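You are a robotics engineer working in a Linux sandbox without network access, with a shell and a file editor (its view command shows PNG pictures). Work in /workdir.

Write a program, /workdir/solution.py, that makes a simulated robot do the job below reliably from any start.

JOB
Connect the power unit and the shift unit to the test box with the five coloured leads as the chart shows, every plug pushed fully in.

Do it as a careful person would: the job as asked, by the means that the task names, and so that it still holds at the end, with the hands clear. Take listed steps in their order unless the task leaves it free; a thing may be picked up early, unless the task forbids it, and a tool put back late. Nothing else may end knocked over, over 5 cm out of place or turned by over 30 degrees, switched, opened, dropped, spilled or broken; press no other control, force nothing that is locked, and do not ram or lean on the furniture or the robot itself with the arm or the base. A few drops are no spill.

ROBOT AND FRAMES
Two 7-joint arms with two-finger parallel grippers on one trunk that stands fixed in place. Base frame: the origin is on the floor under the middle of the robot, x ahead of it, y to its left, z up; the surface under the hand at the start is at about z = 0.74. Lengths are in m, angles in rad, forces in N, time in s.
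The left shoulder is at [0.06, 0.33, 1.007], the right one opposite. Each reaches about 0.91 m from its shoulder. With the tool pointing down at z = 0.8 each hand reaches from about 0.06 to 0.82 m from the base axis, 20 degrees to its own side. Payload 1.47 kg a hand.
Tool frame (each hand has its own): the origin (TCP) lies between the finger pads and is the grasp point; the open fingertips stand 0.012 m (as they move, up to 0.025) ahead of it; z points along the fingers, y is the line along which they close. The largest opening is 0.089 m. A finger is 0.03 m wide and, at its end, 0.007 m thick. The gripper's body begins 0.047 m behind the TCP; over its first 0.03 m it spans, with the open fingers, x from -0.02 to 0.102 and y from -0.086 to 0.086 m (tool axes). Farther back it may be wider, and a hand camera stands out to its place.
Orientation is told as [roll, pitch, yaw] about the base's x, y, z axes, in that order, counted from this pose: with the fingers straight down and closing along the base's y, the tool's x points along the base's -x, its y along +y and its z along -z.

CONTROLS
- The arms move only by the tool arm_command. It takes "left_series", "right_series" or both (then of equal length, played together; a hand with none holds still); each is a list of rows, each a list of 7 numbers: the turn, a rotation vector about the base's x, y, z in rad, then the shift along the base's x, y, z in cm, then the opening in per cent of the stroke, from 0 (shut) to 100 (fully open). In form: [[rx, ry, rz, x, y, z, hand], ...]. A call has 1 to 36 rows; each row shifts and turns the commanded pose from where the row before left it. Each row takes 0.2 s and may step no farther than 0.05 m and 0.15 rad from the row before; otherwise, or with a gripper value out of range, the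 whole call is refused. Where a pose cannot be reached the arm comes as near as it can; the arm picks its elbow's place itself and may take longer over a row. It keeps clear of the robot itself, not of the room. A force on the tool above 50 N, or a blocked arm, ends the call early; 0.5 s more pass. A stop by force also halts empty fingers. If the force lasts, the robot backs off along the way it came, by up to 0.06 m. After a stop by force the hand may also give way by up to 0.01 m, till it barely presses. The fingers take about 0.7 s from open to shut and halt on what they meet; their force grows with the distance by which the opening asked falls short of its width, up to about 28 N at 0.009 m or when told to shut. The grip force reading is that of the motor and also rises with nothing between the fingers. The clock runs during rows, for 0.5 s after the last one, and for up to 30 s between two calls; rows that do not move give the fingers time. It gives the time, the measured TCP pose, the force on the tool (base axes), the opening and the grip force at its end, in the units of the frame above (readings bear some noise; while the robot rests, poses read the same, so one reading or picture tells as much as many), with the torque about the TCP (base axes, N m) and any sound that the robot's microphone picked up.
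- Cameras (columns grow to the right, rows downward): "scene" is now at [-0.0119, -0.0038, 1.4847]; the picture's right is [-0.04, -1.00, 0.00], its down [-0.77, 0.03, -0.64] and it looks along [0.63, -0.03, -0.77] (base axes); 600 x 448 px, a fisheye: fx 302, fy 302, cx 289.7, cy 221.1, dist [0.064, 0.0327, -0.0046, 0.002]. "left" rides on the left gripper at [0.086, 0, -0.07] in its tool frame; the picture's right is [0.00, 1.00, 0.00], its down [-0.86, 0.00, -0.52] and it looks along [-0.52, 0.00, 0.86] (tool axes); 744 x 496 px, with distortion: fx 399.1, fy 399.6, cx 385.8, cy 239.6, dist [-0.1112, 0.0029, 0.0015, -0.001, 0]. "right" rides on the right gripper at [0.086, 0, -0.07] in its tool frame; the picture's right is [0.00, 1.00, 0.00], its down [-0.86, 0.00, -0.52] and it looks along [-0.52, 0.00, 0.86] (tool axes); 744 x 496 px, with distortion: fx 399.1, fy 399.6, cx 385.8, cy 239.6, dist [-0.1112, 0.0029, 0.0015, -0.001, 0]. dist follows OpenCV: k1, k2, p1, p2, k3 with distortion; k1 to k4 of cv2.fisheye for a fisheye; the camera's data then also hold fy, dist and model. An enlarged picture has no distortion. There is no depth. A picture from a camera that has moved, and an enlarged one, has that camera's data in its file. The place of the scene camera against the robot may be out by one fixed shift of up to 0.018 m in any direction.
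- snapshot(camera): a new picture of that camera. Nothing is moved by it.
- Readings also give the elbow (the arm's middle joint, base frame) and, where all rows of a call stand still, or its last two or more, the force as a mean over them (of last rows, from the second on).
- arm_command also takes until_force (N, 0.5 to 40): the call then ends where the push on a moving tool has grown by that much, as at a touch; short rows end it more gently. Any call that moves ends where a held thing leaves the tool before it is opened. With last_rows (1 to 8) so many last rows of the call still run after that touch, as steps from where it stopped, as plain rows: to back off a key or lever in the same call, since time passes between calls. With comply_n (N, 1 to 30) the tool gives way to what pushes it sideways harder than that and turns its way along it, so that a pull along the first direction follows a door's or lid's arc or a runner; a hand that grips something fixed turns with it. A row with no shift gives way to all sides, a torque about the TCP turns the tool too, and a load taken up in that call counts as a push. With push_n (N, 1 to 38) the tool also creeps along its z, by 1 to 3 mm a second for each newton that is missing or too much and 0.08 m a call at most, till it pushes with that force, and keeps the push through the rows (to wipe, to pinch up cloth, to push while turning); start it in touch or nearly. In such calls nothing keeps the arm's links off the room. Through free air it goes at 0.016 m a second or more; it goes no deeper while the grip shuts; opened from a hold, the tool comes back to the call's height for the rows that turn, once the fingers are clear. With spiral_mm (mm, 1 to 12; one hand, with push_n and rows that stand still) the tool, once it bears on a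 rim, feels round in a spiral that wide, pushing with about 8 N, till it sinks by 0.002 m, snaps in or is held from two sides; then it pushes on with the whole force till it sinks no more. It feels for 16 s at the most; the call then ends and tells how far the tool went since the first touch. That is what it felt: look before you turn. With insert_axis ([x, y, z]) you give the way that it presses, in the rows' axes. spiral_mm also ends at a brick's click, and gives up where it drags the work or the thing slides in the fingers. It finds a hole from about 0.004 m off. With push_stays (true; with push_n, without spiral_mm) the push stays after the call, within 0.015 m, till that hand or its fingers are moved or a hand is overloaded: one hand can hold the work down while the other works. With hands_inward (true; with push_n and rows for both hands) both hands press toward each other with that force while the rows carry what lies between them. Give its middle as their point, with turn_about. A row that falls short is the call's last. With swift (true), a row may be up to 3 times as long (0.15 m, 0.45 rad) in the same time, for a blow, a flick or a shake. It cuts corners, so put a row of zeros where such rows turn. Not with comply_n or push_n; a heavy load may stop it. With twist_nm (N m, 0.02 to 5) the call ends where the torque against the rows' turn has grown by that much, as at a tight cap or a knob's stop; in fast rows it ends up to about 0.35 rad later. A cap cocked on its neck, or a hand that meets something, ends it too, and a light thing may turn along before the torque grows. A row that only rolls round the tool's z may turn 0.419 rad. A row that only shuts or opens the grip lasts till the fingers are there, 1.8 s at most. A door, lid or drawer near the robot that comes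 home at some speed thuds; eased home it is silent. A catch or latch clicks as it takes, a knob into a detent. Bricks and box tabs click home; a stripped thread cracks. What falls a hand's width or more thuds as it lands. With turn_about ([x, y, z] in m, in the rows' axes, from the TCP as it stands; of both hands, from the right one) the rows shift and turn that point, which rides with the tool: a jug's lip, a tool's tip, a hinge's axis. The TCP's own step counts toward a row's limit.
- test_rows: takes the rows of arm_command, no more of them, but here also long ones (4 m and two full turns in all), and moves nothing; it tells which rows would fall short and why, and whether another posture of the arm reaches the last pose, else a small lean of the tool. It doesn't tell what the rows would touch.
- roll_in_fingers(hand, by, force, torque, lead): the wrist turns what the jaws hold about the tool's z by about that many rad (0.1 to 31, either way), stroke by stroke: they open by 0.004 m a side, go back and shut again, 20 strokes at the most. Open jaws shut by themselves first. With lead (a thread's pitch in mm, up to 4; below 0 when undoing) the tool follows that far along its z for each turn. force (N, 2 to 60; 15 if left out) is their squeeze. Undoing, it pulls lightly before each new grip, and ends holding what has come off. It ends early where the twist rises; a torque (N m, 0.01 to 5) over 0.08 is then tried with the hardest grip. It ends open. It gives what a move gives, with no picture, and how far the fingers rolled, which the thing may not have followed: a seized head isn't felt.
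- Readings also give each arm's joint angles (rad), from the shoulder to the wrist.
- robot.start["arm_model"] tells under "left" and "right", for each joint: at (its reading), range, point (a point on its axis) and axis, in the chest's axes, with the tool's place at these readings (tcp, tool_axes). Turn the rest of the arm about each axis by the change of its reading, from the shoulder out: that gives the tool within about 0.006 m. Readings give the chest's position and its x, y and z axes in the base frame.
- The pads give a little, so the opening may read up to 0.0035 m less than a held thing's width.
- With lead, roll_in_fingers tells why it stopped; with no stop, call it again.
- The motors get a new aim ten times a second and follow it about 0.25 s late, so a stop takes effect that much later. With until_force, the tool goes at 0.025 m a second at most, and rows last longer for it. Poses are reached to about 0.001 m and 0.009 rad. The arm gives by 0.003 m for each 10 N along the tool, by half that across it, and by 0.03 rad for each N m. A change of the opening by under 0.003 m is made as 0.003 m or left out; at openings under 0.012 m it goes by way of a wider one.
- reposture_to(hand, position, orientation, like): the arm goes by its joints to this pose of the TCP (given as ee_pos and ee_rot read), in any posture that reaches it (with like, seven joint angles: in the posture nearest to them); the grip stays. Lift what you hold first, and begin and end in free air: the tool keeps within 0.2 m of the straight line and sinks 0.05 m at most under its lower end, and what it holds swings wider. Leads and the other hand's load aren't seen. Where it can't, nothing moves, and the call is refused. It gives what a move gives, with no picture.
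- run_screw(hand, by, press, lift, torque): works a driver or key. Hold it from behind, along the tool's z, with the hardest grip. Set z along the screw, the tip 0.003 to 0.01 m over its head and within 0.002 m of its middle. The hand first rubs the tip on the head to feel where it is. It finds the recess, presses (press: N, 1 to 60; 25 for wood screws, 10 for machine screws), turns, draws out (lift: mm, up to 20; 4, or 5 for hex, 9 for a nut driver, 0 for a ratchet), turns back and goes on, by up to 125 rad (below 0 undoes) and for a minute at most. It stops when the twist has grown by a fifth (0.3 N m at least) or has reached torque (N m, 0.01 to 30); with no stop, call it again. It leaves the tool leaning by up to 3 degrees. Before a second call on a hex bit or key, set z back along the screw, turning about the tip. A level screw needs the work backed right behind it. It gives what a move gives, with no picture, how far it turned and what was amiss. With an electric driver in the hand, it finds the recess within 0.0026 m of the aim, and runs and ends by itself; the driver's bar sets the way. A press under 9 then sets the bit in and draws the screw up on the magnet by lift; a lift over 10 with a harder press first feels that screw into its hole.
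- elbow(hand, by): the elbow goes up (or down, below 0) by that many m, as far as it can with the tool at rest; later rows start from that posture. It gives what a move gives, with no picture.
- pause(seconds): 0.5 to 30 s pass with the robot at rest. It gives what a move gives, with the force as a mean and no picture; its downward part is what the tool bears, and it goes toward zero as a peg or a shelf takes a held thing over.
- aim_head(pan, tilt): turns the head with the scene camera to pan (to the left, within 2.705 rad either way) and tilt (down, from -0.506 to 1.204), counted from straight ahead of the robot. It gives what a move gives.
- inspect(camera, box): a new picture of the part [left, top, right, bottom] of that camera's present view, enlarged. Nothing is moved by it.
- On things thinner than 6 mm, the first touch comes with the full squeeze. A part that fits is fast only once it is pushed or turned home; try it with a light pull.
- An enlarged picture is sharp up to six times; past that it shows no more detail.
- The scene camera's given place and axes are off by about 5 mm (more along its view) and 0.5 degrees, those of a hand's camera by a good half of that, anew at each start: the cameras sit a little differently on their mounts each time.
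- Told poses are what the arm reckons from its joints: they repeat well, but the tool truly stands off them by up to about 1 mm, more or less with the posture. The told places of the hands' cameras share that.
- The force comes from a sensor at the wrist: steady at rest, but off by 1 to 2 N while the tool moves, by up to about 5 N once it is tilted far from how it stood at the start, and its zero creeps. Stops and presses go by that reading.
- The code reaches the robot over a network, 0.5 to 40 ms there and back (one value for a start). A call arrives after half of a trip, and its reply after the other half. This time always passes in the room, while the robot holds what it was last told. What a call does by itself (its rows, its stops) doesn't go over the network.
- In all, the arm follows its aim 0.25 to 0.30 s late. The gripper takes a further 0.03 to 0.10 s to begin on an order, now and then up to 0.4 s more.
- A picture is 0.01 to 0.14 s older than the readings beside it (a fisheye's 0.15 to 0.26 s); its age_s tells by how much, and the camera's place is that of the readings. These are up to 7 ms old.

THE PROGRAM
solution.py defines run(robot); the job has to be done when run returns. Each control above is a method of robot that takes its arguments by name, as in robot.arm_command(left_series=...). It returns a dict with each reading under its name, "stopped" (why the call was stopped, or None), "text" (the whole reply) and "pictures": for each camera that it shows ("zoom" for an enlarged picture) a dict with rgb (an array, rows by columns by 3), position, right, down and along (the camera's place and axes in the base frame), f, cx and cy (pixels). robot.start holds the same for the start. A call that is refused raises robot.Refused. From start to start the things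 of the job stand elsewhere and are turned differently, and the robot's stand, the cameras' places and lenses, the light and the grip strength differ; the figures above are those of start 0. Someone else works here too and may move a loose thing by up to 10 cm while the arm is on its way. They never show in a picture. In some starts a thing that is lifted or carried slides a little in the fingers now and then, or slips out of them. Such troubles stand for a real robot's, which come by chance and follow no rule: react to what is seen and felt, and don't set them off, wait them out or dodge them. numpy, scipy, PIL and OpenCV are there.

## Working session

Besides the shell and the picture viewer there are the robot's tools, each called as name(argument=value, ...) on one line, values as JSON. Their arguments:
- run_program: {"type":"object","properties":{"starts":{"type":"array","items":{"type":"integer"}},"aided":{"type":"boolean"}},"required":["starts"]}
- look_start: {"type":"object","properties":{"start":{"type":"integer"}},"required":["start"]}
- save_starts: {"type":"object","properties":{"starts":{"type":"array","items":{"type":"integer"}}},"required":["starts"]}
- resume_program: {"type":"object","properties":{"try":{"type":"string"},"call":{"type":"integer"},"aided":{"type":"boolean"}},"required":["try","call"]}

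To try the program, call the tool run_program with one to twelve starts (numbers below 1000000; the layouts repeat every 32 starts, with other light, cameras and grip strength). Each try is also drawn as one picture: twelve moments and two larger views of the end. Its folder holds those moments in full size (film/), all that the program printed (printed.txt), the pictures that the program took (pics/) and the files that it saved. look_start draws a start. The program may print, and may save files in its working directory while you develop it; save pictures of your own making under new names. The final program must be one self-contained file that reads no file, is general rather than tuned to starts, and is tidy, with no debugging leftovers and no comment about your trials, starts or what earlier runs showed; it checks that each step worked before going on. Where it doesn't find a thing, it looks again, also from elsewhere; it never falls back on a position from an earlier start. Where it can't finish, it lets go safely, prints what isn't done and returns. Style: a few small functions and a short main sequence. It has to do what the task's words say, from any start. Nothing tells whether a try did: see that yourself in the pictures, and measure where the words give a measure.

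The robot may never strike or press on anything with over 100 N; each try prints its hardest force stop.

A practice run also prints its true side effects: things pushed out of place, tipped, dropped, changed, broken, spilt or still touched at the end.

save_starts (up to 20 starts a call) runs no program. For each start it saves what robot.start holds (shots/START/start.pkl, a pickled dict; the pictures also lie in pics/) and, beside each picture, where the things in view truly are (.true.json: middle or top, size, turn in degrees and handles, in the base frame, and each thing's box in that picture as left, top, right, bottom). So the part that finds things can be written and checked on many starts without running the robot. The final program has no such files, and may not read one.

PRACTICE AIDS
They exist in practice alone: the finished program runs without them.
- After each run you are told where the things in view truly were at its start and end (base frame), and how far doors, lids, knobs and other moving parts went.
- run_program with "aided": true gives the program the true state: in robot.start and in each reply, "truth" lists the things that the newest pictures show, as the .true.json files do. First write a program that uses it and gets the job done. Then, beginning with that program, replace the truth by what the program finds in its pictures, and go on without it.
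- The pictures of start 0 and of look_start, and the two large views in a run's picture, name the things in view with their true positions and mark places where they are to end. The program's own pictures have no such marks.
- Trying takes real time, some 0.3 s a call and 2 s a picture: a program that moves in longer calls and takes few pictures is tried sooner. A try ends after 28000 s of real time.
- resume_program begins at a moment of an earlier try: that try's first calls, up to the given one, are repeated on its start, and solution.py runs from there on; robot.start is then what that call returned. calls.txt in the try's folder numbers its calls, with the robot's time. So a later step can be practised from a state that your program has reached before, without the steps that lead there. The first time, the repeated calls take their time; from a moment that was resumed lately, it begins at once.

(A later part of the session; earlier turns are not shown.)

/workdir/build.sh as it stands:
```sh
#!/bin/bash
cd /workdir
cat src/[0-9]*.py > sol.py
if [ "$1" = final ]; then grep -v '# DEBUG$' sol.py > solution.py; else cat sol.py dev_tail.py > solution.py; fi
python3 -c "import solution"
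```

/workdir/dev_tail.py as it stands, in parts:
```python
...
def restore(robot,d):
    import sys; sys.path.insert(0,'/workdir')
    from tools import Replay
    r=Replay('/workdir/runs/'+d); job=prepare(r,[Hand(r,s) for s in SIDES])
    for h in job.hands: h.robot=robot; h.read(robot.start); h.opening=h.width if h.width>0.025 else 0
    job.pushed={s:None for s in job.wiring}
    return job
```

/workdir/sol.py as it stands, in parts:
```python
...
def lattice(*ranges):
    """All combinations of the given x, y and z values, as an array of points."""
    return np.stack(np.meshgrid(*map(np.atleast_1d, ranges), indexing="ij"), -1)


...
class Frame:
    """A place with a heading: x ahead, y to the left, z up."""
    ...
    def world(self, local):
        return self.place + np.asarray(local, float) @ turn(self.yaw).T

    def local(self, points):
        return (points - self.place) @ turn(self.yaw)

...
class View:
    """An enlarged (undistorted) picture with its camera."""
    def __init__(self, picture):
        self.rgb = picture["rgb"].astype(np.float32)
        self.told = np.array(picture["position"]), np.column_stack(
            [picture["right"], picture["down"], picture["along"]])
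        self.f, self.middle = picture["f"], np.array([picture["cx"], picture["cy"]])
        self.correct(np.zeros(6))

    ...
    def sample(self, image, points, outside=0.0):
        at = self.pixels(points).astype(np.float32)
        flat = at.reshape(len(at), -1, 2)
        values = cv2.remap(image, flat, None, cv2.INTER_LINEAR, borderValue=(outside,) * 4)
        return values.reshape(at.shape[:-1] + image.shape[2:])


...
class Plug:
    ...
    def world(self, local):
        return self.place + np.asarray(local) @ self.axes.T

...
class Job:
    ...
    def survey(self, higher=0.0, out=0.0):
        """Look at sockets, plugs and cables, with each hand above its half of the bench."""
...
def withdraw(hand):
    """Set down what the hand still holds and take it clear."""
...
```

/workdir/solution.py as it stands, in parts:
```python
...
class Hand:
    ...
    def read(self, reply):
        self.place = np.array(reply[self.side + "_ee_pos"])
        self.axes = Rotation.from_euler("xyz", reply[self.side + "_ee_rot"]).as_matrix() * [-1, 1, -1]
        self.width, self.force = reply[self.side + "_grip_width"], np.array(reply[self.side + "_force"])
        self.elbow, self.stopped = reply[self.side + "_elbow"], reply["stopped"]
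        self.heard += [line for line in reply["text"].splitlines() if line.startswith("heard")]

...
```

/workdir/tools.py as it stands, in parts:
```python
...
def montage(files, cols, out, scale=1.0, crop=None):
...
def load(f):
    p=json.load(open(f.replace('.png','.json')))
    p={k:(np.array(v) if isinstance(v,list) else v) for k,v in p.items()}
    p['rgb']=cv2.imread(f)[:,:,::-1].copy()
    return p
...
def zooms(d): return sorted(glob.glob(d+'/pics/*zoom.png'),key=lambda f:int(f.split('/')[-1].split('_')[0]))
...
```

```bash
cd /workdir && ./build.sh; grep -v -E 'check|effort' runs/045_start113/log.txt | cut -c1-170 | head -60
```

```text
   ghost black [ 0.0084 -0.1394] -12 0.2 truth d=[-2.1  0.   1. ] dyaw=-0 tilt=85
PLUG black right [ 0.0084 -0.1394] -12 -> -0.089 8  
   close [0.9 0.2] 0.7 0.24 truth d=[-3.  -0.2  1. ] dyaw=-1 tilt=85
   grasp (76, -43.0, -0.0, False, 'drag')
   down 0.0 stopped in row 11 (right hand): the force on the tool changed by as much as was asked; the commanded pose now lies on the row's line, as far along as the tool
   width 0.0032
   shove [-62.   0.] [-63.   0.] 
   loose black [-0.0531 -0.1182] 3 0.58 truth d=[ 0.4 -0.2  1. ] dyaw=-1 tilt=85
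PLUG black right [-0.0531 -0.1182] 3 -> -0.089 25  
   close [ 0.9 -0.6] -0.1 0.71 truth d=[-0.5  0.4  1. ] dyaw=-1 tilt=85
   grasp (0, -5.0, 0.0, False, 'ok')
   down 0.0 None
   width 0.0181
   fit -8 0.94 1.6 truth d=[-0.3 -0.2  1.1] dyaw=0 tilt=85
   fit 3 0.87 4.8 truth d=[ 0.  -0.1  1.2] dyaw=-1 tilt=85
   pushed 22 [-11.4  -0.7  -0.1] [] 0.0181 None
   park [ 0.4726 -0.1687] 3
   carry stopped in row 5 (right hand): the force on the tool changed by as much as was asked; the commanded pose now lies on the row's line, as far along as the tool got
   loose black [-0.0505 -0.1153] 6 0.61 truth d=[-0.3 -0.3  1. ] dyaw=-1 tilt=84
PLUG black right [-0.0505 -0.1153] 6 -> -0.089 48  
   close [ 0.5 -0.5] -0.5 0.7 truth d=[-0.8  0.2  1. ] dyaw=-0 tilt=84
   grasp (40, -5.0, -0.0, False, 'ok')
   down 0.0008 None
   width 0.0181
   fit -8 0.91 2.4 truth d=[ 0.  -0.7  1.5] dyaw=-0 tilt=84
   fit -1 1.0 -0.4 truth d=[ 0.  -1.  -0.2] dyaw=-1 tilt=92
   pushed 22 [ 0.5 -0.1 -0.3] ['heard: snap'] 0.0181 stopped in row 2 (right hand): it sank and bears again, or is held from two sides; the commanded pose is now the meas
! filled 10 setbacks 2 proud 0
! set()
cpu 4.4537925529999995
```

```bash
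cd /workdir && cat > exp2.py <<'E'

def _run(robot):
    job = restore(robot, '044_start113')
    job.survey()
    for higher, out in ((0.07, 0.0), (0.03, 0.15), (0.0, -0.04)):
        job.survey(higher, out)
        print('!', higher, out, [(p.colour, job.panel.local(p.place)) for p in job.loose], [h.place for h in job.hands], [h.stopped for h in job.hands])
    for hand in job.hands: withdraw(hand)
E
cat sol.py dev_tail.py exp2.py > solution.py
```

```text
(no output)
```

resume_program(try="044_start113", call=309)

```text
start 113: the program ran to its end; ended at 581 s after 20 calls; force stops 0; side effects: none; picture: runs/046_start113/film.png
truly, at the start (base frame, m): red lead middle [0.375, 0.171, 0.743]; red plug middle [0.481, 0.234, 0.747], turned -72.0 degrees; red plug middle [0.497, 0.18, 0.747], turned -72.0 degrees; yellow lead middle [0.341, 0.045, 0.743]; yellow plug middle [0.461, 0.072, 0.747], turned -91.0 degrees; yellow plug middle [0.46, 0.016, 0.747], turned -91.0 degrees; blue lead middle [0.323, -0.061, 0.744]; blue plug middle [0.444, -0.08, 0.748], turned -85.0 degrees; blue plug middle [0.442, -0.024, 0.747], turned -86.0 degrees; white lead middle [0.357, -0.111, 0.744]; white plug middle [0.434, -0.205, 0.747], turned -126.0 degrees; white plug middle [0.47, -0.161, 0.747], turned -128.0 degrees; black lead middle [0.382, -0.289, 0.743]; black plug middle [0.497, -0.333, 0.747], turned -98.0 degrees; black plug middle [0.504, -0.278, 0.747], turned -98.0 degrees
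truly, at the end (base frame, m): red lead middle [0.408, 0.104, 0.768]; red plug middle [0.513, 0.213, 0.782], turned -89.0 degrees; red plug middle [0.513, -0.005, 0.782], turned -90.0 degrees; yellow lead middle [0.398, 0.097, 0.762]; yellow plug middle [0.513, 0.157, 0.782], turned -90.0 degrees; yellow plug middle [0.513, 0.04, 0.782], turned -90.0 degrees; blue lead middle [0.412, -0.161, 0.765]; blue plug middle [0.513, -0.245, 0.782], turned -89.0 degrees; blue plug middle [0.513, -0.05, 0.782], turned -89.0 degrees; white lead middle [0.417, -0.214, 0.766]; white plug middle [0.513, -0.344, 0.782], turned -91.0 degrees; white plug middle [0.513, -0.095, 0.782], turned -89.0 degrees; black lead middle [0.412, -0.217, 0.757]; black plug middle [0.513, -0.294, 0.782], turned -91.0 degrees; black plug middle [0.537, -0.19, 0.748], turned -102.0 degrees
! 0.07 0.0 [('black', array([ 0.0088, -0.1392,  0.007 ]))] [array([0.4777, 0.1102, 1.0461]), array([ 0.4777, -0.2081,  1.0457])] [None, None]
! 0.03 0.15 [('black', array([ 0.0083, -0.1402,  0.007 ]))] [array([0.4868, 0.2594, 1.0071]), array([ 0.4869, -0.3593,  1.0074])] [None, None]
! 0.0 -0.04 [('black', array([ 0.0075, -0.1385,  0.007 ]))] [array([0.4945, 0.0694, 0.978 ]), array([ 0.4941, -0.1686,  0.9777])] [None, None]
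```

```bash
cd /workdir && ./build.sh final; cat > /tmp/v.py <<'E'
from tools import *
z=zooms(glob.glob('runs/046_*')[0])[-6:]
montage([cv2.imread(f)[::-1,::-1] for f in z],2,'view/a.png',0.6)
E
PYTHONPATH=.:$PYTHONPATH python3 /tmp/v.py; wc -l solution.py; awk 'length>120' solution.py; grep -n -i -E 'debug|trial|start [0-9]|truth|REC|open\(' solution.py; python3 -m pyflakes solution.py 2>&1 | head
```

```text
1285 solution.py
95:        self.correct(np.zeros(6))
97:    def correct(self, mount):
193:        return View(reply["pictures"]["zoom"]).correct(self.mount)
315:                errors.append((view.correct(hand.mount).pixels(sockets) - rims).ravel() / view.f / 0.002)
348:    x, y, width, height = cv2.boundingRect(np.uint8(ink > 0.45 * ink.max()))
859:def candidates(plug, tail, flip, direct):
865:        use = "insert" if direct and -0.02 < along <= 0 else "lift"
1028:def close_look(job, hand, plug, flip, direct):
1038:    options = [(cost, grasp) for cost, grasp in candidates(found, tail, flip, direct and not flip)
python3.13: No module named pyflakes
```

View /workdir/view/a.png

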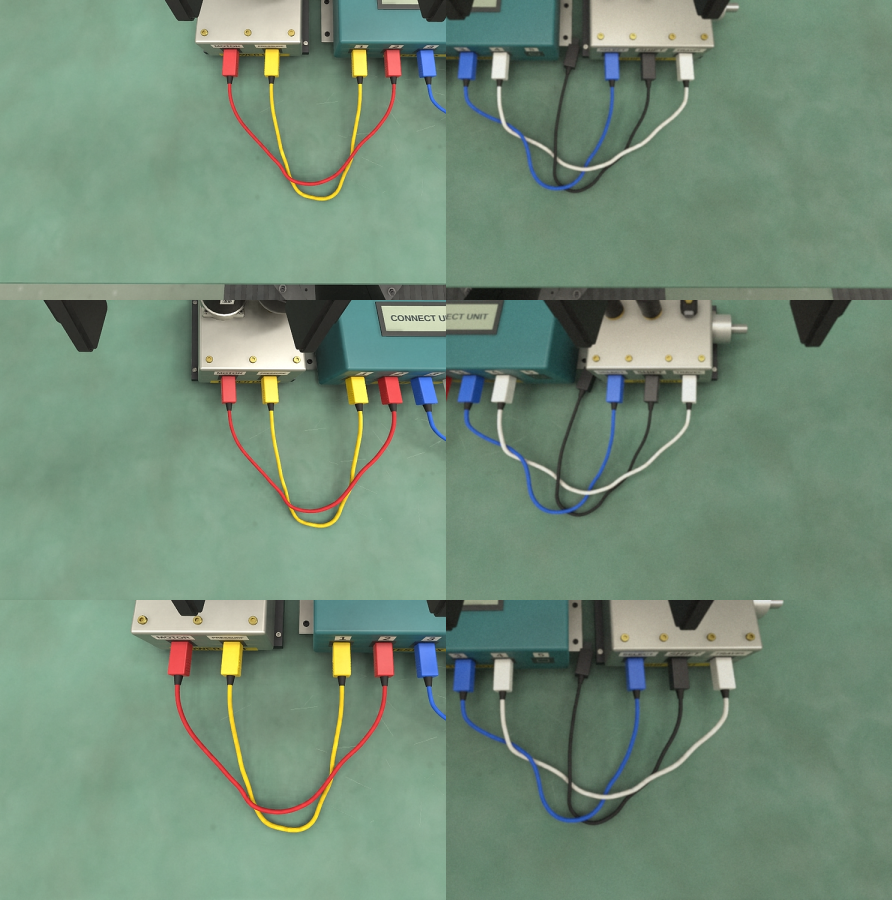

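```bash
cd /workdir && cat > unused.py <<'E'
import ast,re,collections
s=open('solution.py').read(); t=ast.parse(s)
loads=collections.Counter(n.id for n in ast.walk(t) if isinstance(n,ast.Name) and isinstance(n.ctx,ast.Load))
loads.update(n.attr for n in ast.walk(t) if isinstance(n,ast.Attribute) and isinstance(n.ctx,ast.Load))
for n in ast.walk(t):
    if isinstance(n,(ast.FunctionDef,ast.ClassDef)) and not loads[n.name] and not n.name.startswith('__'): print('def',n.name)
    if isinstance(n,ast.Name) and isinstance(n.ctx,ast.Store) and not loads[n.id] and n.id!='_': print('name',n.id,n.lineno)
    if isinstance(n,ast.Attribute) and isinstance(n.ctx,ast.Store) and not loads[n.attr]: print('attr',n.attr,n.lineno)
    if isinstance(n,(ast.Import,ast.ImportFrom)):
        for a in n.names:
            if not loads[a.asname or a.name]: print('import',a.name)
    if isinstance(n,ast.FunctionDef):
        used={m.id for m in ast.walk(n) if isinstance(m,ast.Name) and isinstance(m.ctx,ast.Load)}
        for m in ast.walk(n):
            if isinstance(m,ast.Name) and isinstance(m.ctx,ast.Store) and m.id not in used and m.id!='_': print('local',n.name,m.id)
        for a in n.args.args:
            if a.arg not in used and a.arg!='self': print('arg',n.name,a.arg)
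E
python3 unused.py; grep -n 'print(' solution.py; cp solution.py final_b.py
```

```text
local blobs count
def run
local find_loose rating
358:def match_print(cells, labels):
418:        names, numbers = match_print(names, labels[1] + labels[2]), match_print(numbers, labels[0])
1281:        print("Stopped:", trouble)
1285:    print(f"Not done: leads not fully connected: {', '.join(undone)}." if undone else "All five leads are connected.")
```

run_program(starts=[20,21,22,23,24,25,26,27,28,29,30,31])

```text
start 20: the program ran to its end; ended at 458 s after 272 calls; force stops 0; side effects: none; picture: runs/047_start20/film.png
truly, at the start (base frame, m): red lead middle [0.295, 0.204, 0.743]; red plug middle [0.411, 0.254, 0.747], turned -77.0 degrees; red plug middle [0.414, 0.198, 0.747], turned -82.0 degrees; yellow lead middle [0.297, 0.109, 0.743]; yellow plug middle [0.41, 0.157, 0.747], turned -79.0 degrees; yellow plug middle [0.419, 0.103, 0.747], turned -82.0 degrees; blue lead middle [0.29, -0.054, 0.743]; blue plug middle [0.414, -0.038, 0.747], turned -64.0 degrees; blue plug middle [0.389, 0.012, 0.747], turned -64.0 degrees; white lead middle [0.241, -0.148, 0.743]; white plug middle [0.362, -0.124, 0.747], turned -66.0 degrees; white plug middle [0.339, -0.073, 0.747], turned -66.0 degrees; black lead middle [0.291, -0.3, 0.743]; black plug middle [0.412, -0.277, 0.747], turned -66.0 degrees; black plug middle [0.389, -0.226, 0.747], turned -66.0 degrees
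truly, at the end (base frame, m): red lead middle [0.357, 0.154, 0.768]; red plug middle [0.463, 0.263, 0.782], turned -89.0 degrees; red plug middle [0.463, 0.045, 0.782], turned -91.0 degrees; yellow lead middle [0.348, 0.15, 0.762]; yellow plug middle [0.463, 0.207, 0.782], turned -90.0 degrees; yellow plug middle [0.463, 0.09, 0.782], turned -90.0 degrees; blue lead middle [0.355, -0.095, 0.766]; blue plug middle [0.463, -0.195, 0.782], turned -90.0 degrees; blue plug middle [0.463, 0.0, 0.782], turned -90.0 degrees; white lead middle [0.364, -0.169, 0.77]; white plug middle [0.463, -0.295, 0.782], turned -90.0 degrees; white plug middle [0.463, -0.045, 0.782], turned -89.0 degrees; black lead middle [0.35, -0.167, 0.764]; black plug middle [0.463, -0.245, 0.782], turned -90.0 degrees; black plug middle [0.463, -0.09, 0.782], turned -90.0 degrees
All five leads are connected.

start 21: the program ran to its end; ended at 439 s after 257 calls; force stops 0; side effects: none; picture: runs/047_start21/film.png
truly, at the start (base frame, m): red lead middle [0.354, 0.297, 0.743]; red plug middle [0.475, 0.272, 0.747], turned -115.0 degrees; red plug middle [0.451, 0.221, 0.747], turned -115.0 degrees; yellow lead middle [0.286, 0.088, 0.743]; yellow plug middle [0.403, 0.125, 0.747], turned -86.0 degrees; yellow plug middle [0.407, 0.069, 0.747], turned -86.0 degrees; blue lead middle [0.331, 0.017, 0.743]; blue plug middle [0.447, -0.024, 0.747], turned -96.0 degrees; blue plug middle [0.453, 0.032, 0.747], turned -96.0 degrees; white lead middle [0.332, -0.14, 0.743]; white plug middle [0.455, -0.142, 0.747], turned -78.0 degrees; white plug middle [0.443, -0.087, 0.747], turned -78.0 degrees; black lead middle [0.357, -0.32, 0.743]; black plug middle [0.476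, -0.289, 0.747], turned -62.0 degrees; black plug middle [0.45, -0.24, 0.747], turned -62.0 degrees
truly, at the end (base frame, m): red lead middle [0.407, 0.154, 0.768]; red plug middle [0.513, 0.263, 0.782], turned -89.0 degrees; red plug middle [0.513, 0.045, 0.782], turned -91.0 degrees; yellow lead middle [0.398, 0.148, 0.763]; yellow plug middle [0.513, 0.207, 0.782], turned -90.0 degrees; yellow plug middle [0.513, 0.09, 0.782], turned -90.0 degrees; blue lead middle [0.405, -0.097, 0.762]; blue plug middle [0.513, -0.194, 0.782], turned -91.0 degrees; blue plug middle [0.513, 0.0, 0.782], turned -89.0 degrees; white lead middle [0.415, -0.17, 0.768]; white plug middle [0.513, -0.295, 0.782], turned -90.0 degrees; white plug middle [0.513, -0.045, 0.782], turned -89.0 degrees; black lead middle [0.4, -0.168, 0.763]; black plug middle [0.513, -0.245, 0.782], turned -90.0 degrees; black plug middle [0.513, -0.09, 0.782], turned -90.0 degrees
All five leads are connected.

start 22: the program ran to its end; ended at 436 s after 255 calls; force stops 0; side effects: none; picture: runs/047_start22/film.png
truly, at the start (base frame, m): red lead middle [0.257, 0.325, 0.743]; red plug middle [0.378, 0.35, 0.747], turned -91.0 degrees; red plug middle [0.377, 0.294, 0.747], turned -91.0 degrees; yellow lead middle [0.237, 0.174, 0.743]; yellow plug middle [0.348, 0.226, 0.747], turned -78.0 degrees; yellow plug middle [0.359, 0.171, 0.747], turned -78.0 degrees; blue lead middle [0.271, 0.058, 0.743]; blue plug middle [0.391, 0.069, 0.747], turned -70.0 degrees; blue plug middle [0.38, 0.117, 0.747], turned -73.0 degrees; white lead middle [0.305, -0.011, 0.744]; white plug middle [0.413, -0.05, 0.747], turned -95.0 degrees; white plug middle [0.432, -0.018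, 0.747], turned -103.0 degrees; black lead middle [0.249, -0.107, 0.743]; black plug middle [0.349, -0.178, 0.747], turned -112.0 degrees; black plug middle [0.37, -0.126, 0.747], turned -112.0 degrees
truly, at the end (base frame, m): red lead middle [0.358, 0.254, 0.768]; red plug middle [0.463, 0.363, 0.782], turned -90.0 degrees; red plug middle [0.463, 0.145, 0.782], turned -90.0 degrees; yellow lead middle [0.348, 0.247, 0.762]; yellow plug middle [0.463, 0.307, 0.782], turned -90.0 degrees; yellow plug middle [0.463, 0.19, 0.782], turned -90.0 degrees; blue lead middle [0.355, 0.003, 0.762]; blue plug middle [0.463, -0.094, 0.782], turned -91.0 degrees; blue plug middle [0.463, 0.1, 0.782], turned -89.0 degrees; white lead middle [0.365, -0.07, 0.768]; white plug middle [0.463, -0.195, 0.782], turned -90.0 degrees; white plug middle [0.463, 0.055, 0.782], turned -89.0 degrees; black lead middle [0.35, -0.068, 0.763]; black plug middle [0.463, -0.145, 0.782], turned -90.0 degrees; black plug middle [0.463, 0.01, 0.782], turned -90.0 degrees
All five leads are connected.

start 23: the program ran to its end; ended at 3270 s after 1674 calls; force stops 12, the hardest at 50 N; side effects: none; picture: runs/047_start23/film.png
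truly, at the start (base frame, m): red lead middle [0.247, 0.278, 0.743]; red plug middle [0.334, 0.365, 0.747], turned -58.0 degrees; red plug middle [0.364, 0.318, 0.747], turned -58.0 degrees; yellow lead middle [0.307, 0.216, 0.744]; yellow plug middle [0.423, 0.253, 0.747], turned -84.0 degrees; yellow plug middle [0.428, 0.211, 0.747], turned -81.0 degrees; blue lead middle [0.278, 0.156, 0.744]; blue plug middle [0.383, 0.088, 0.747], turned -111.0 degrees; blue plug middle [0.395, 0.136, 0.747], turned -115.0 degrees; white lead middle [0.261, 0.028, 0.743]; white plug middle [0.374, -0.021, 0.747], turned -100.0 degrees; white plug middle [0.384, 0.034, 0.747], turned -100.0 degrees; black lead middle [0.307, -0.1, 0.743]; black plug middle [0.423, -0.141, 0.747], turned -96.0 degrees; black plug middle [0.429, -0.085, 0.747], turned -96.0 degrees
truly, at the end (base frame, m): red lead middle [0.325, 0.299, 0.754]; red plug middle [0.463, 0.363, 0.782], turned -89.0 degrees; red plug middle [0.383, 0.155, 0.747], turned -133.0 degrees; yellow lead middle [0.377, 0.19, 0.76]; yellow plug middle [0.462, 0.306, 0.782], turned -87.0 degrees; yellow plug middle [0.446, 0.194, 0.75], turned -29.0 degrees; blue lead middle [0.355, 0.017, 0.768]; blue plug middle [0.463, -0.094, 0.782], turned -93.0 degrees; blue plug middle [0.462, 0.101, 0.781], turned -93.0 degrees; white lead middle [0.364, -0.07, 0.769]; white plug middle [0.463, -0.194, 0.782], turned -92.0 degrees; white plug middle [0.463, 0.055, 0.782], turned -88.0 degrees; black lead middle [0.351, -0.067, 0.762]; black plug middle [0.463, -0.145, 0.782], turned -90.0 degrees; black plug middle [0.463, 0.01, 0.782], turned -90.0 degrees
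Not done: leads not fully connected: red, yellow.

start 24: the program ran to its end; ended at 436 s after 258 calls; force stops 0; side effects: none; picture: runs/047_start24/film.png
truly, at the start (base frame, m): red lead middle [0.32, 0.293, 0.743]; red plug middle [0.439, 0.266, 0.747], turned -116.0 degrees; red plug middle [0.415, 0.215, 0.747], turned -116.0 degrees; yellow lead middle [0.326, 0.178, 0.743]; yellow plug middle [0.448, 0.16, 0.747], turned -112.0 degrees; yellow plug middle [0.427, 0.108, 0.747], turned -112.0 degrees; blue lead middle [0.262, -0.038, 0.743]; blue plug middle [0.387, -0.039, 0.747], turned -77.0 degrees; blue plug middle [0.372, 0.015, 0.747], turned -77.0 degrees; white lead middle [0.244, -0.117, 0.743]; white plug middle [0.363, -0.147, 0.747], turned -92.0 degrees; white plug middle [0.365, -0.09, 0.747], turned -91.0 degrees; black lead middle [0.309, -0.224, 0.743]; black plug middle [0.405, -0.3, 0.747], turned -115.0 degrees; black plug middle [0.429, -0.25, 0.747], turned -115.0 degrees
truly, at the end (base frame, m): red lead middle [0.357, 0.154, 0.768]; red plug middle [0.463, 0.263, 0.782], turned -89.0 degrees; red plug middle [0.463, 0.045, 0.782], turned -91.0 degrees; yellow lead middle [0.348, 0.147, 0.762]; yellow plug middle [0.463, 0.207, 0.782], turned -90.0 degrees; yellow plug middle [0.463, 0.09, 0.782], turned -90.0 degrees; blue lead middle [0.355, -0.098, 0.762]; blue plug middle [0.463, -0.195, 0.782], turned -90.0 degrees; blue plug middle [0.463, 0.0, 0.782], turned -89.0 degrees; white lead middle [0.365, -0.17, 0.768]; white plug middle [0.463, -0.295, 0.782], turned -90.0 degrees; white plug middle [0.463, -0.045, 0.782], turned -89.0 degrees; black lead middle [0.35, -0.168, 0.763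]; black plug middle [0.463, -0.245, 0.782], turned -90.0 degrees; black plug middle [0.463, -0.09, 0.782], turned -90.0 degrees
All five leads are connected.

start 25: the program ran to its end; ended at 503 s after 284 calls; force stops 0; side effects: none; picture: runs/047_start25/film.png
truly, at the start (base frame, m): red lead middle [0.359, 0.253, 0.743]; red plug middle [0.46, 0.321, 0.747], turned -66.0 degrees; red plug middle [0.48, 0.271, 0.747], turned -72.0 degrees; yellow lead middle [0.336, 0.118, 0.745]; yellow plug middle [0.429, 0.195, 0.747], turned -63.0 degrees; yellow plug middle [0.451, 0.157, 0.747], turned -61.0 degrees; blue lead middle [0.327, 0.053, 0.743]; blue plug middle [0.447, 0.025, 0.747], turned -90.0 degrees; blue plug middle [0.447, 0.081, 0.747], turned -90.0 degrees; white lead middle [0.314, -0.12, 0.743]; white plug middle [0.436, -0.103, 0.747], turned -70.0 degrees; white plug middle [0.416, -0.051, 0.747], turned -69.0 degrees; black lead middle [0.283, -0.15, 0.745]; black plug middle [0.381, -0.221, 0.747], turned -112.0 degrees; black plug middle [0.402, -0.179, 0.747], turned -116.0 degrees
truly, at the end (base frame, m): red lead middle [0.408, 0.204, 0.768]; red plug middle [0.513, 0.313, 0.782], turned -89.0 degrees; red plug middle [0.513, 0.095, 0.782], turned -91.0 degrees; yellow lead middle [0.398, 0.201, 0.762]; yellow plug middle [0.513, 0.257, 0.782], turned -90.0 degrees; yellow plug middle [0.513, 0.14, 0.782], turned -90.0 degrees; blue lead middle [0.405, -0.047, 0.762]; blue plug middle [0.513, -0.145, 0.782], turned -91.0 degrees; blue plug middle [0.513, 0.05, 0.782], turned -90.0 degrees; white lead middle [0.415, -0.12, 0.768]; white plug middle [0.513, -0.245, 0.782], turned -90.0 degrees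; white plug middle [0.513, 0.005, 0.782], turned -89.0 degrees; black lead middle [0.4, -0.119, 0.763]; black plug middle [0.513, -0.195, 0.782], turned -90.0 degrees; black plug middle [0.513, -0.04, 0.782], turned -90.0 degrees
All five leads are connected.

start 26: the program ran to its end; ended at 844 s after 462 calls; force stops 0; side effects: none; picture: runs/047_start26/film.png
truly, at the start (base frame, m): red lead middle [0.358, 0.301, 0.743]; red plug middle [0.472, 0.255, 0.747], turned -125.0 degrees; red plug middle [0.44, 0.209, 0.747], turned -125.0 degrees; yellow lead middle [0.296, 0.012, 0.744]; yellow plug middle [0.396, 0.083, 0.747], turned -67.0 degrees; yellow plug middle [0.417, 0.032, 0.747], turned -68.0 degrees; blue lead middle [0.359, -0.006, 0.747]; blue plug middle [0.448, -0.074, 0.747], turned -118.0 degrees; blue plug middle [0.474, -0.025, 0.747], turned -118.0 degrees; white lead middle [0.316, -0.162, 0.743]; white plug middle [0.432, -0.205, 0.747], turned -97.0 degrees; white plug middle [0.439, -0.149, 0.747], turned -97.0 degrees; black lead middle [0.372, -0.25, 0.743]; black plug middle [0.471, -0.322, 0.747], turned -113.0 degrees; black plug middle [0.493, -0.271, 0.747], turned -113.0 degrees
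truly, at the end (base frame, m): red lead middle [0.407, 0.107, 0.771]; red plug middle [0.513, 0.213, 0.782], turned -90.0 degrees; red plug middle [0.513, -0.005, 0.782], turned -91.0 degrees; yellow lead middle [0.404, 0.116, 0.766]; yellow plug middle [0.513, 0.157, 0.782], turned -90.0 degrees; yellow plug middle [0.513, 0.04, 0.782], turned -90.0 degrees; blue lead middle [0.435, -0.119, 0.779]; blue plug middle [0.512, -0.244, 0.782], turned -93.0 degrees; blue plug middle [0.513, -0.05, 0.782], turned -90.0 degrees; white lead middle [0.416, -0.206, 0.77]; white plug middle [0.512, -0.344, 0.782], turned -93.0 degrees; white plug middle [0.513, -0.095, 0.782], turned -90.0 degrees; black lead middle [0.4, -0.218, 0.761]; black plug middle [0.513, -0.295, 0.782], turned -91.0 degrees; black plug middle [0.513, -0.14, 0.782], turned -89.0 degrees
All five leads are connected.

start 27: the program ran to its end; ended at 617 s after 343 calls; force stops 0; side effects: none; picture: runs/047_start27/film.png
truly, at the start (base frame, m): red lead middle [0.328, 0.295, 0.743]; red plug middle [0.446, 0.26, 0.747], turned -119.0 degrees; red plug middle [0.419, 0.211, 0.747], turned -119.0 degrees; yellow lead middle [0.245, 0.058, 0.743]; yellow plug middle [0.364, 0.088, 0.747], turned -90.0 degrees; yellow plug middle [0.364, 0.032, 0.747], turned -90.0 degrees; blue lead middle [0.304, -0.031, 0.743]; blue plug middle [0.406, -0.1, 0.747], turned -111.0 degrees; blue plug middle [0.426, -0.047, 0.747], turned -111.0 degrees; white lead middle [0.286, -0.233, 0.743]; white plug middle [0.409, -0.22, 0.747], turned -68.0 degrees; white plug middle [0.39, -0.168, 0.747], turned -72.0 degrees; black lead middle [0.325, -0.306, 0.743]; black plug middle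 [0.447, -0.319, 0.747], turned -85.0 degrees; black plug middle [0.442, -0.263, 0.747], turned -82.0 degrees
truly, at the end (base frame, m): red lead middle [0.359, 0.105, 0.763]; red plug middle [0.463, 0.213, 0.782], turned -90.0 degrees; red plug middle [0.463, -0.005, 0.782], turned -91.0 degrees; yellow lead middle [0.348, 0.099, 0.763]; yellow plug middle [0.463, 0.157, 0.782], turned -90.0 degrees; yellow plug middle [0.463, 0.04, 0.782], turned -90.0 degrees; blue lead middle [0.355, -0.161, 0.767]; blue plug middle [0.463, -0.245, 0.782], turned -90.0 degrees; blue plug middle [0.463, -0.05, 0.782], turned -88.0 degrees; white lead middle [0.365, -0.219, 0.769]; white plug middle [0.463, -0.344, 0.782], turned -91.0 degrees; white plug middle [0.463, -0.095, 0.782], turned -90.0 degrees; black lead middle [0.351, -0.221, 0.761]; black plug middle [0.463, -0.295, 0.782], turned -90.0 degrees; black plug middle [0.463, -0.14, 0.782], turned -89.0 degrees
All five leads are connected.

start 28: the program ran to its end; ended at 555 s after 304 calls; force stops 0; side effects: none; picture: runs/047_start28/film.png
truly, at the start (base frame, m): red lead middle [0.345, 0.226, 0.743]; red plug middle [0.442, 0.293, 0.747], turned -69.0 degrees; red plug middle [0.465, 0.26, 0.747], turned -65.0 degrees; yellow lead middle [0.347, 0.161, 0.761]; yellow plug middle [0.464, 0.174, 0.75], turned -172.0 degrees; yellow plug middle [0.462, 0.134, 0.749], turned 163.0 degrees; blue lead middle [0.314, 0.002, 0.744]; blue plug middle [0.432, 0.036, 0.747], turned -61.0 degrees; blue plug middle [0.407, 0.082, 0.747], turned -64.0 degrees; white lead middle [0.333, -0.03, 0.744]; white plug middle [0.438, -0.074, 0.747], turned -94.0 degrees; white plug middle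 [0.463, -0.029, 0.747], turned -99.0 degrees; black lead middle [0.374, -0.313, 0.743]; black plug middle [0.49, -0.272, 0.747], turned -57.0 degrees; black plug middle [0.46, -0.225, 0.747], turned -57.0 degrees
truly, at the end (base frame, m): red lead middle [0.408, 0.204, 0.766]; red plug middle [0.513, 0.313, 0.782], turned -89.0 degrees; red plug middle [0.513, 0.095, 0.782], turned -91.0 degrees; yellow lead middle [0.411, 0.199, 0.768]; yellow plug middle [0.513, 0.257, 0.782], turned 89.0 degrees; yellow plug middle [0.513, 0.14, 0.782], turned 90.0 degrees; blue lead middle [0.421, -0.078, 0.766]; blue plug middle [0.513, -0.145, 0.782], turned -91.0 degrees; blue plug middle [0.513, 0.049, 0.782], turned -89.0 degrees; white lead middle [0.434, -0.11, 0.775]; white plug middle [0.513, -0.244, 0.782], turned 89.0 degrees; white plug middle [0.513, 0.005, 0.782], turned 90.0 degrees; black lead middle [0.4, -0.121, 0.767]; black plug middle [0.513, -0.195, 0.782], turned -90.0 degrees; black plug middle [0.513, -0.04, 0.782], turned -89.0 degrees
All five leads are connected.

start 29: the program ran to its end; ended at 532 s after 288 calls; force stops 0; side effects: none; picture: runs/047_start29/film.png
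truly, at the start (base frame, m): red lead middle [0.275, 0.224, 0.745]; red plug middle [0.382, 0.276, 0.747], turned -78.0 degrees; red plug middle [0.4, 0.232, 0.747], turned -76.0 degrees; yellow lead middle [0.384, 0.302, 0.745]; yellow plug middle [0.502, 0.333, 0.747], turned -91.0 degrees; yellow plug middle [0.501, 0.277, 0.747], turned -91.0 degrees; blue lead middle [0.317, 0.175, 0.743]; blue plug middle [0.421, 0.108, 0.747], turned -110.0 degrees; blue plug middle [0.44, 0.161, 0.747], turned -110.0 degrees; white lead middle [0.368, -0.075, 0.744]; white plug middle [0.49, -0.057, 0.748], turned -64.0 degrees; white plug middle [0.465, 0.002, 0.747], turned -70.0 degrees; black lead middle [0.378, -0.103, 0.745]; black plug middle [0.471, -0.189, 0.747], turned -118.0 degrees; black plug middle [0.497, -0.127, 0.747], turned -121.0 degrees
truly, at the end (base frame, m): red lead middle [0.408, 0.254, 0.765]; red plug middle [0.513, 0.363, 0.782], turned -89.0 degrees; red plug middle [0.513, 0.145, 0.782], turned -91.0 degrees; yellow lead middle [0.399, 0.244, 0.763]; yellow plug middle [0.513, 0.307, 0.782], turned -90.0 degrees; yellow plug middle [0.513, 0.19, 0.782], turned -90.0 degrees; blue lead middle [0.404, 0.002, 0.766]; blue plug middle [0.513, -0.095, 0.782], turned -90.0 degrees; blue plug middle [0.513, 0.1, 0.782], turned -90.0 degrees; white lead middle [0.415, -0.07, 0.766]; white plug middle [0.513, -0.194, 0.783], turned -91.0 degrees; white plug middle [0.513, 0.055, 0.782], turned -89.0 degrees; black lead middle [0.4, -0.068, 0.762]; black plug middle [0.513, -0.145, 0.782], turned -90.0 degrees; black plug middle [0.513, 0.01, 0.782], turned -90.0 degrees
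All five leads are connected.

start 30: the program ran to its end; ended at 494 s after 268 calls; force stops 0; side effects: none; picture: runs/047_start30/film.png
truly, at the start (base frame, m): red lead middle [0.286, 0.375, 0.743]; red plug middle [0.409, 0.382, 0.747], turned -100.0 degrees; red plug middle [0.399, 0.327, 0.747], turned -100.0 degrees; yellow lead middle [0.345, 0.206, 0.743]; yellow plug middle [0.456, 0.259, 0.747], turned -78.0 degrees; yellow plug middle [0.467, 0.204, 0.747], turned -78.0 degrees; blue lead middle [0.357, 0.042, 0.743]; blue plug middle [0.476, 0.075, 0.747], turned -61.0 degrees; blue plug middle [0.449, 0.124, 0.747], turned -61.0 degrees; white lead middle [0.327, -0.068, 0.744]; white plug middle [0.441, -0.02, 0.747], turned -57.0 degrees; white plug middle [0.417, 0.008, 0.747], turned -62.0 degrees; black lead middle [0.39, -0.139, 0.745]; black plug middle [0.481, -0.226, 0.747], turned -122.0 degrees; black plug middle [0.504, -0.175, 0.747], turned -122.0 degrees
truly, at the end (base frame, m): red lead middle [0.408, 0.254, 0.768]; red plug middle [0.513, 0.363, 0.782], turned -89.0 degrees; red plug middle [0.513, 0.145, 0.782], turned -90.0 degrees; yellow lead middle [0.398, 0.25, 0.762]; yellow plug middle [0.513, 0.307, 0.782], turned -90.0 degrees; yellow plug middle [0.513, 0.19, 0.782], turned -90.0 degrees; blue lead middle [0.416, -0.015, 0.788]; blue plug middle [0.513, -0.095, 0.782], turned -89.0 degrees; blue plug middle [0.513, 0.1, 0.782], turned -89.0 degrees; white lead middle [0.422, -0.061, 0.766]; white plug middle [0.513, -0.194, 0.782], turned -91.0 degrees; white plug middle [0.513, 0.055, 0.782], turned -90.0 degrees; black lead middle [0.419, -0.086, 0.778]; black plug middle [0.513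, -0.145, 0.782], turned -90.0 degrees; black plug middle [0.513, 0.01, 0.782], turned -89.0 degrees
All five leads are connected.

start 31: the program ran to its end; ended at 455 s after 254 calls; force stops 0; side effects: none; picture: runs/047_start31/film.png
truly, at the start (base frame, m): red lead middle [0.379, 0.148, 0.743]; red plug middle [0.469, 0.232, 0.747], turned -60.0 degrees; red plug middle [0.497, 0.183, 0.747], turned -60.0 degrees; yellow lead middle [0.3, -0.004, 0.743]; yellow plug middle [0.391, 0.075, 0.747], turned -60.0 degrees; yellow plug middle [0.42, 0.028, 0.747], turned -65.0 degrees; blue lead middle [0.288, -0.088, 0.744]; blue plug middle [0.407, -0.089, 0.747], turned -78.0 degrees; blue plug middle [0.406, -0.052, 0.747], turned -84.0 degrees; white lead middle [0.302, -0.125, 0.744]; white plug middle [0.401, -0.194, 0.747], turned -110.0 degrees; white plug middle [0.425, -0.148, 0.747], turned -112.0 degrees; black lead middle [0.358, -0.25, 0.743]; black plug middle [0.44, -0.341, 0.747], turned -124.0 degrees; black plug middle [0.472, -0.295, 0.747], turned -124.0 degrees
truly, at the end (base frame, m): red lead middle [0.408, 0.104, 0.768]; red plug middle [0.513, 0.213, 0.782], turned -89.0 degrees; red plug middle [0.513, -0.005, 0.782], turned -90.0 degrees; yellow lead middle [0.398, 0.097, 0.762]; yellow plug middle [0.513, 0.157, 0.782], turned -90.0 degrees; yellow plug middle [0.513, 0.04, 0.782], turned -90.0 degrees; blue lead middle [0.405, -0.147, 0.763]; blue plug middle [0.513, -0.245, 0.782], turned -90.0 degrees; blue plug middle [0.513, -0.05, 0.782], turned -90.0 degrees; white lead middle [0.415, -0.22, 0.766]; white plug middle [0.513, -0.345, 0.782], turned -91.0 degrees; white plug middle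 [0.513, -0.095, 0.782], turned -90.0 degrees; black lead middle [0.4, -0.218, 0.762]; black plug middle [0.513, -0.294, 0.782], turned -91.0 degrees; black plug middle [0.513, -0.14, 0.782], turned -89.0 degrees
All five leads are connected.
```

```bash
cd /workdir; ls runs/047_start23 | head; cat > v47.py <<'E'
from tools import *
import sys
from sol import View,Frame,lattice
d=sys.argv[1]; cx,cy=map(float,sys.argv[2:4]); ks=list(map(int,sys.argv[4:]))
calls=[l.split() for l in open('runs/%s/calls.txt'%d) if l[0].isdigit()]
ins=[int(c[0]) for c in calls if c[3]=='inspect']; z=zooms('runs/'+d); assert len(z)==len(ins),(len(z),len(ins))
sv=[]
for n,f in zip(ins,z):
    p=json.load(open(f.replace('.png','.json')))
    if 1.02<p['position'][2]<1.12 and p['position'][1]>cy+0.05 and p['along'][2]<-0.9 and n>40: 
        if not sv or n-sv[-1][0]>4: sv.append((n,f))
        else: sv[-1]=(n,f)
print(len(sv),[n for n,f in sv])
ims=[]
for k in ks:
    n,f=sv[k]; v=View(load(f))
    im=v.sample(v.rgb,Frame([cx,cy,0.74],0).world(lattice(np.arange(0.02,-0.24,-0.001),np.arange(0.33,-0.08,-0.001),0.01)[:,:,0])).astype(np.uint8)[:,:,::-1].copy()
    cv2.putText(im,'%d (%d)'%(k,n),(5,250),0,.7,(0,0,255),2); ims.append(im)
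montage(ims,4,'view/a.png')
E
python3 v47.py 047_start23 0.481 0.1 0 1 2 3 4 5 6 7 8 9 10 11 12 13 14 15 16 18 20 22
```

```text
calls.txt
film
film.png
pics
printed.txt
solution.py
91 [42, 62, 82, 102, 122, 142, 163, 184, 205, 226, 244, 265, 283, 304, 320, 337, 354, 372, 389, 414, 431, 453, 469, 486, 503, 520, 538, 561, 581, 597, 615, 632, 650, 668, 686, 707, 723, 740, 757, 775, 792, 813, 830, 846, 864, 881, 899, 917, 935, 957, 973, 990, 1007, 1025, 1042, 1060, 1082, 1098, 1115, 1133, 1150, 1167, 1190, 1207, 1223, 1240, 1258, 1276, 1294, 1312, 1333, 1349, 1366, 1383, 1400, 1418, 1435, 1456, 1466, 1482, 1500, 1518, 1536, 1553, 1574, 1591, 1601, 1617, 1635, 1653, 1671]
```

View /workdir/view/a.png

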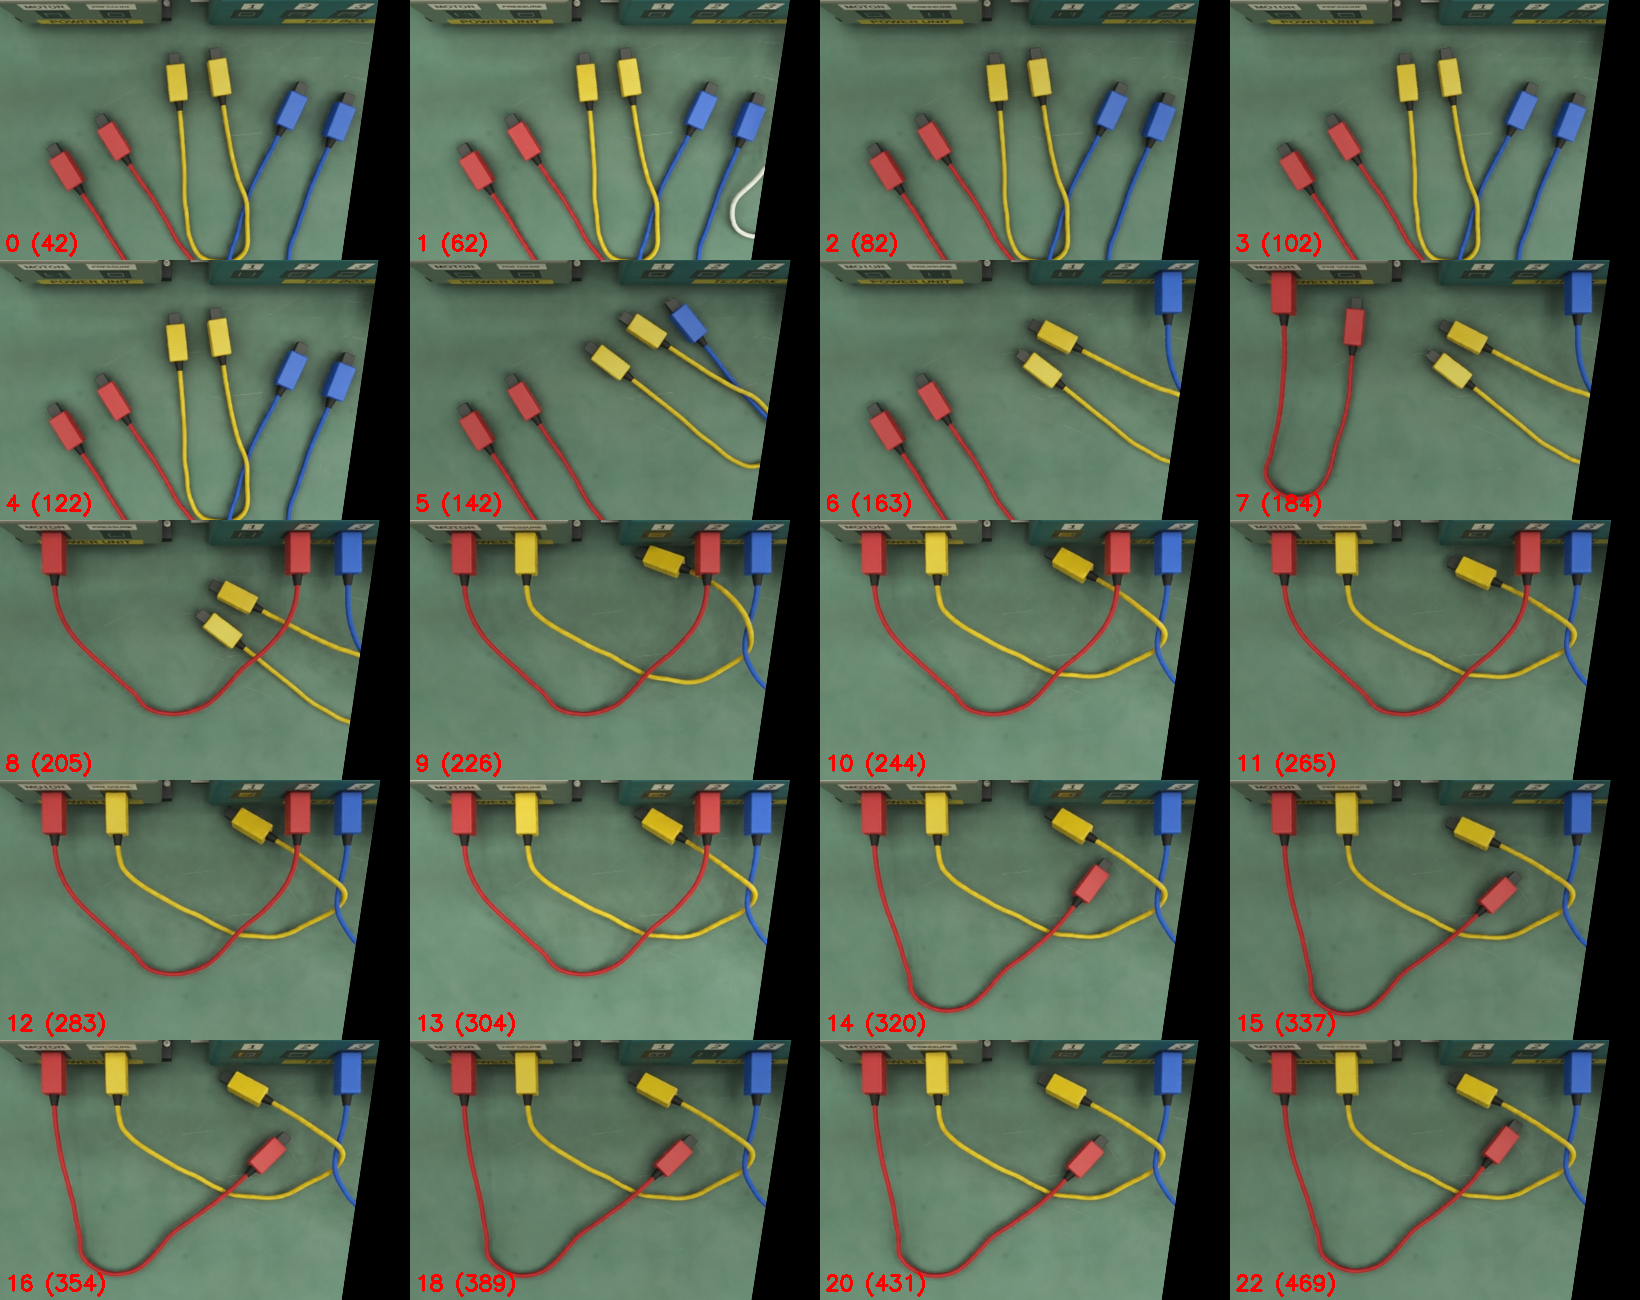

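```bash
cd /workdir && python3 v47.py 047_start23 0.481 0.1 19 26 27 28 29 34 35 41 49 56 62 70 77 78 84 90; sed -n 226,304p runs/047_start23/calls.txt | awk '{printf "%s:%s:%s ", $1,$2,substr($4,1,4)}'; ls runs/047_start23/pics | wc -l
```

```text
91 [42, 62, 82, 102, 122, 142, 163, 184, 205, 226, 244, 265, 283, 304, 320, 337, 354, 372, 389, 414, 431, 453, 469, 486, 503, 520, 538, 561, 581, 597, 615, 632, 650, 668, 686, 707, 723, 740, 757, 775, 792, 813, 830, 846, 864, 881, 899, 917, 935, 957, 973, 990, 1007, 1025, 1042, 1060, 1082, 1098, 1115, 1133, 1150, 1167, 1190, 1207, 1223, 1240, 1258, 1276, 1294, 1312, 1333, 1349, 1366, 1383, 1400, 1418, 1435, 1456, 1466, 1482, 1500, 1518, 1536, 1553, 1574, 1591, 1601, 1617, 1635, 1653, 1671]
226:388.8:insp 227:388.8:insp 228:392.7:arm_ 229:392.7:test 230:395.3:arm_ 231:395.3:insp 232:398.1:arm_ 233:402.2:arm_ 234:403.7:arm_ 235:404.7:arm_ 236:412.5:arm_ 237:418.3:arm_ 238:419.3:arm_ 239:424.9:arm_ 240:426.3:arm_ 241:429.0:arm_ 242:429.0:insp 243:429.1:insp 244:429.3:insp 245:429.3:insp 246:432.5:arm_ 247:432.5:test 248:434.9:arm_ 249:434.9:insp 250:437.5:arm_ 251:441.6:arm_ 252:443.0:arm_ 253:444.0:arm_ 254:445.1:arm_ 255:446.6:arm_ 256:447.5:arm_ 257:455.3:arm_ 258:459.7:arm_ 259:460.6:arm_ 260:466.3:arm_ 261:467.6:arm_ 262:470.5:arm_ 263:470.6:insp 264:470.6:insp 265:470.8:insp 266:470.8:insp 267:474.1:arm_ 268:474.1:test 269:476.7:arm_ 270:476.7:insp 271:479.5:arm_ 272:483.6:arm_ 273:485.1:arm_ 274:486.0:arm_ 275:493.9:arm_ 276:495.2:arm_ 277:496.1:arm_ 278:501.8:arm_ 279:503.1:arm_ 280:505.9:arm_ 281:505.9:insp 282:506.0:insp 283:506.1:insp 284:506.2:insp 285:509.4:arm_ 286:509.5:test 287:511.8:arm_ 288:511.9:insp 289:514.4:arm_ 290:518.6:arm_ 291:520.1:arm_ 292:521.1:arm_ 293:522.2:arm_ 294:523.7:arm_ 295:524.6:arm_ 296:532.5:arm_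 297:535.9:arm_ 298:536.8:arm_ 299:542.5:arm_ 300:543.8:arm_ 301:547.3:arm_ 302:547.4:insp 303:547.5:insp 304:547.6:insp 988
```

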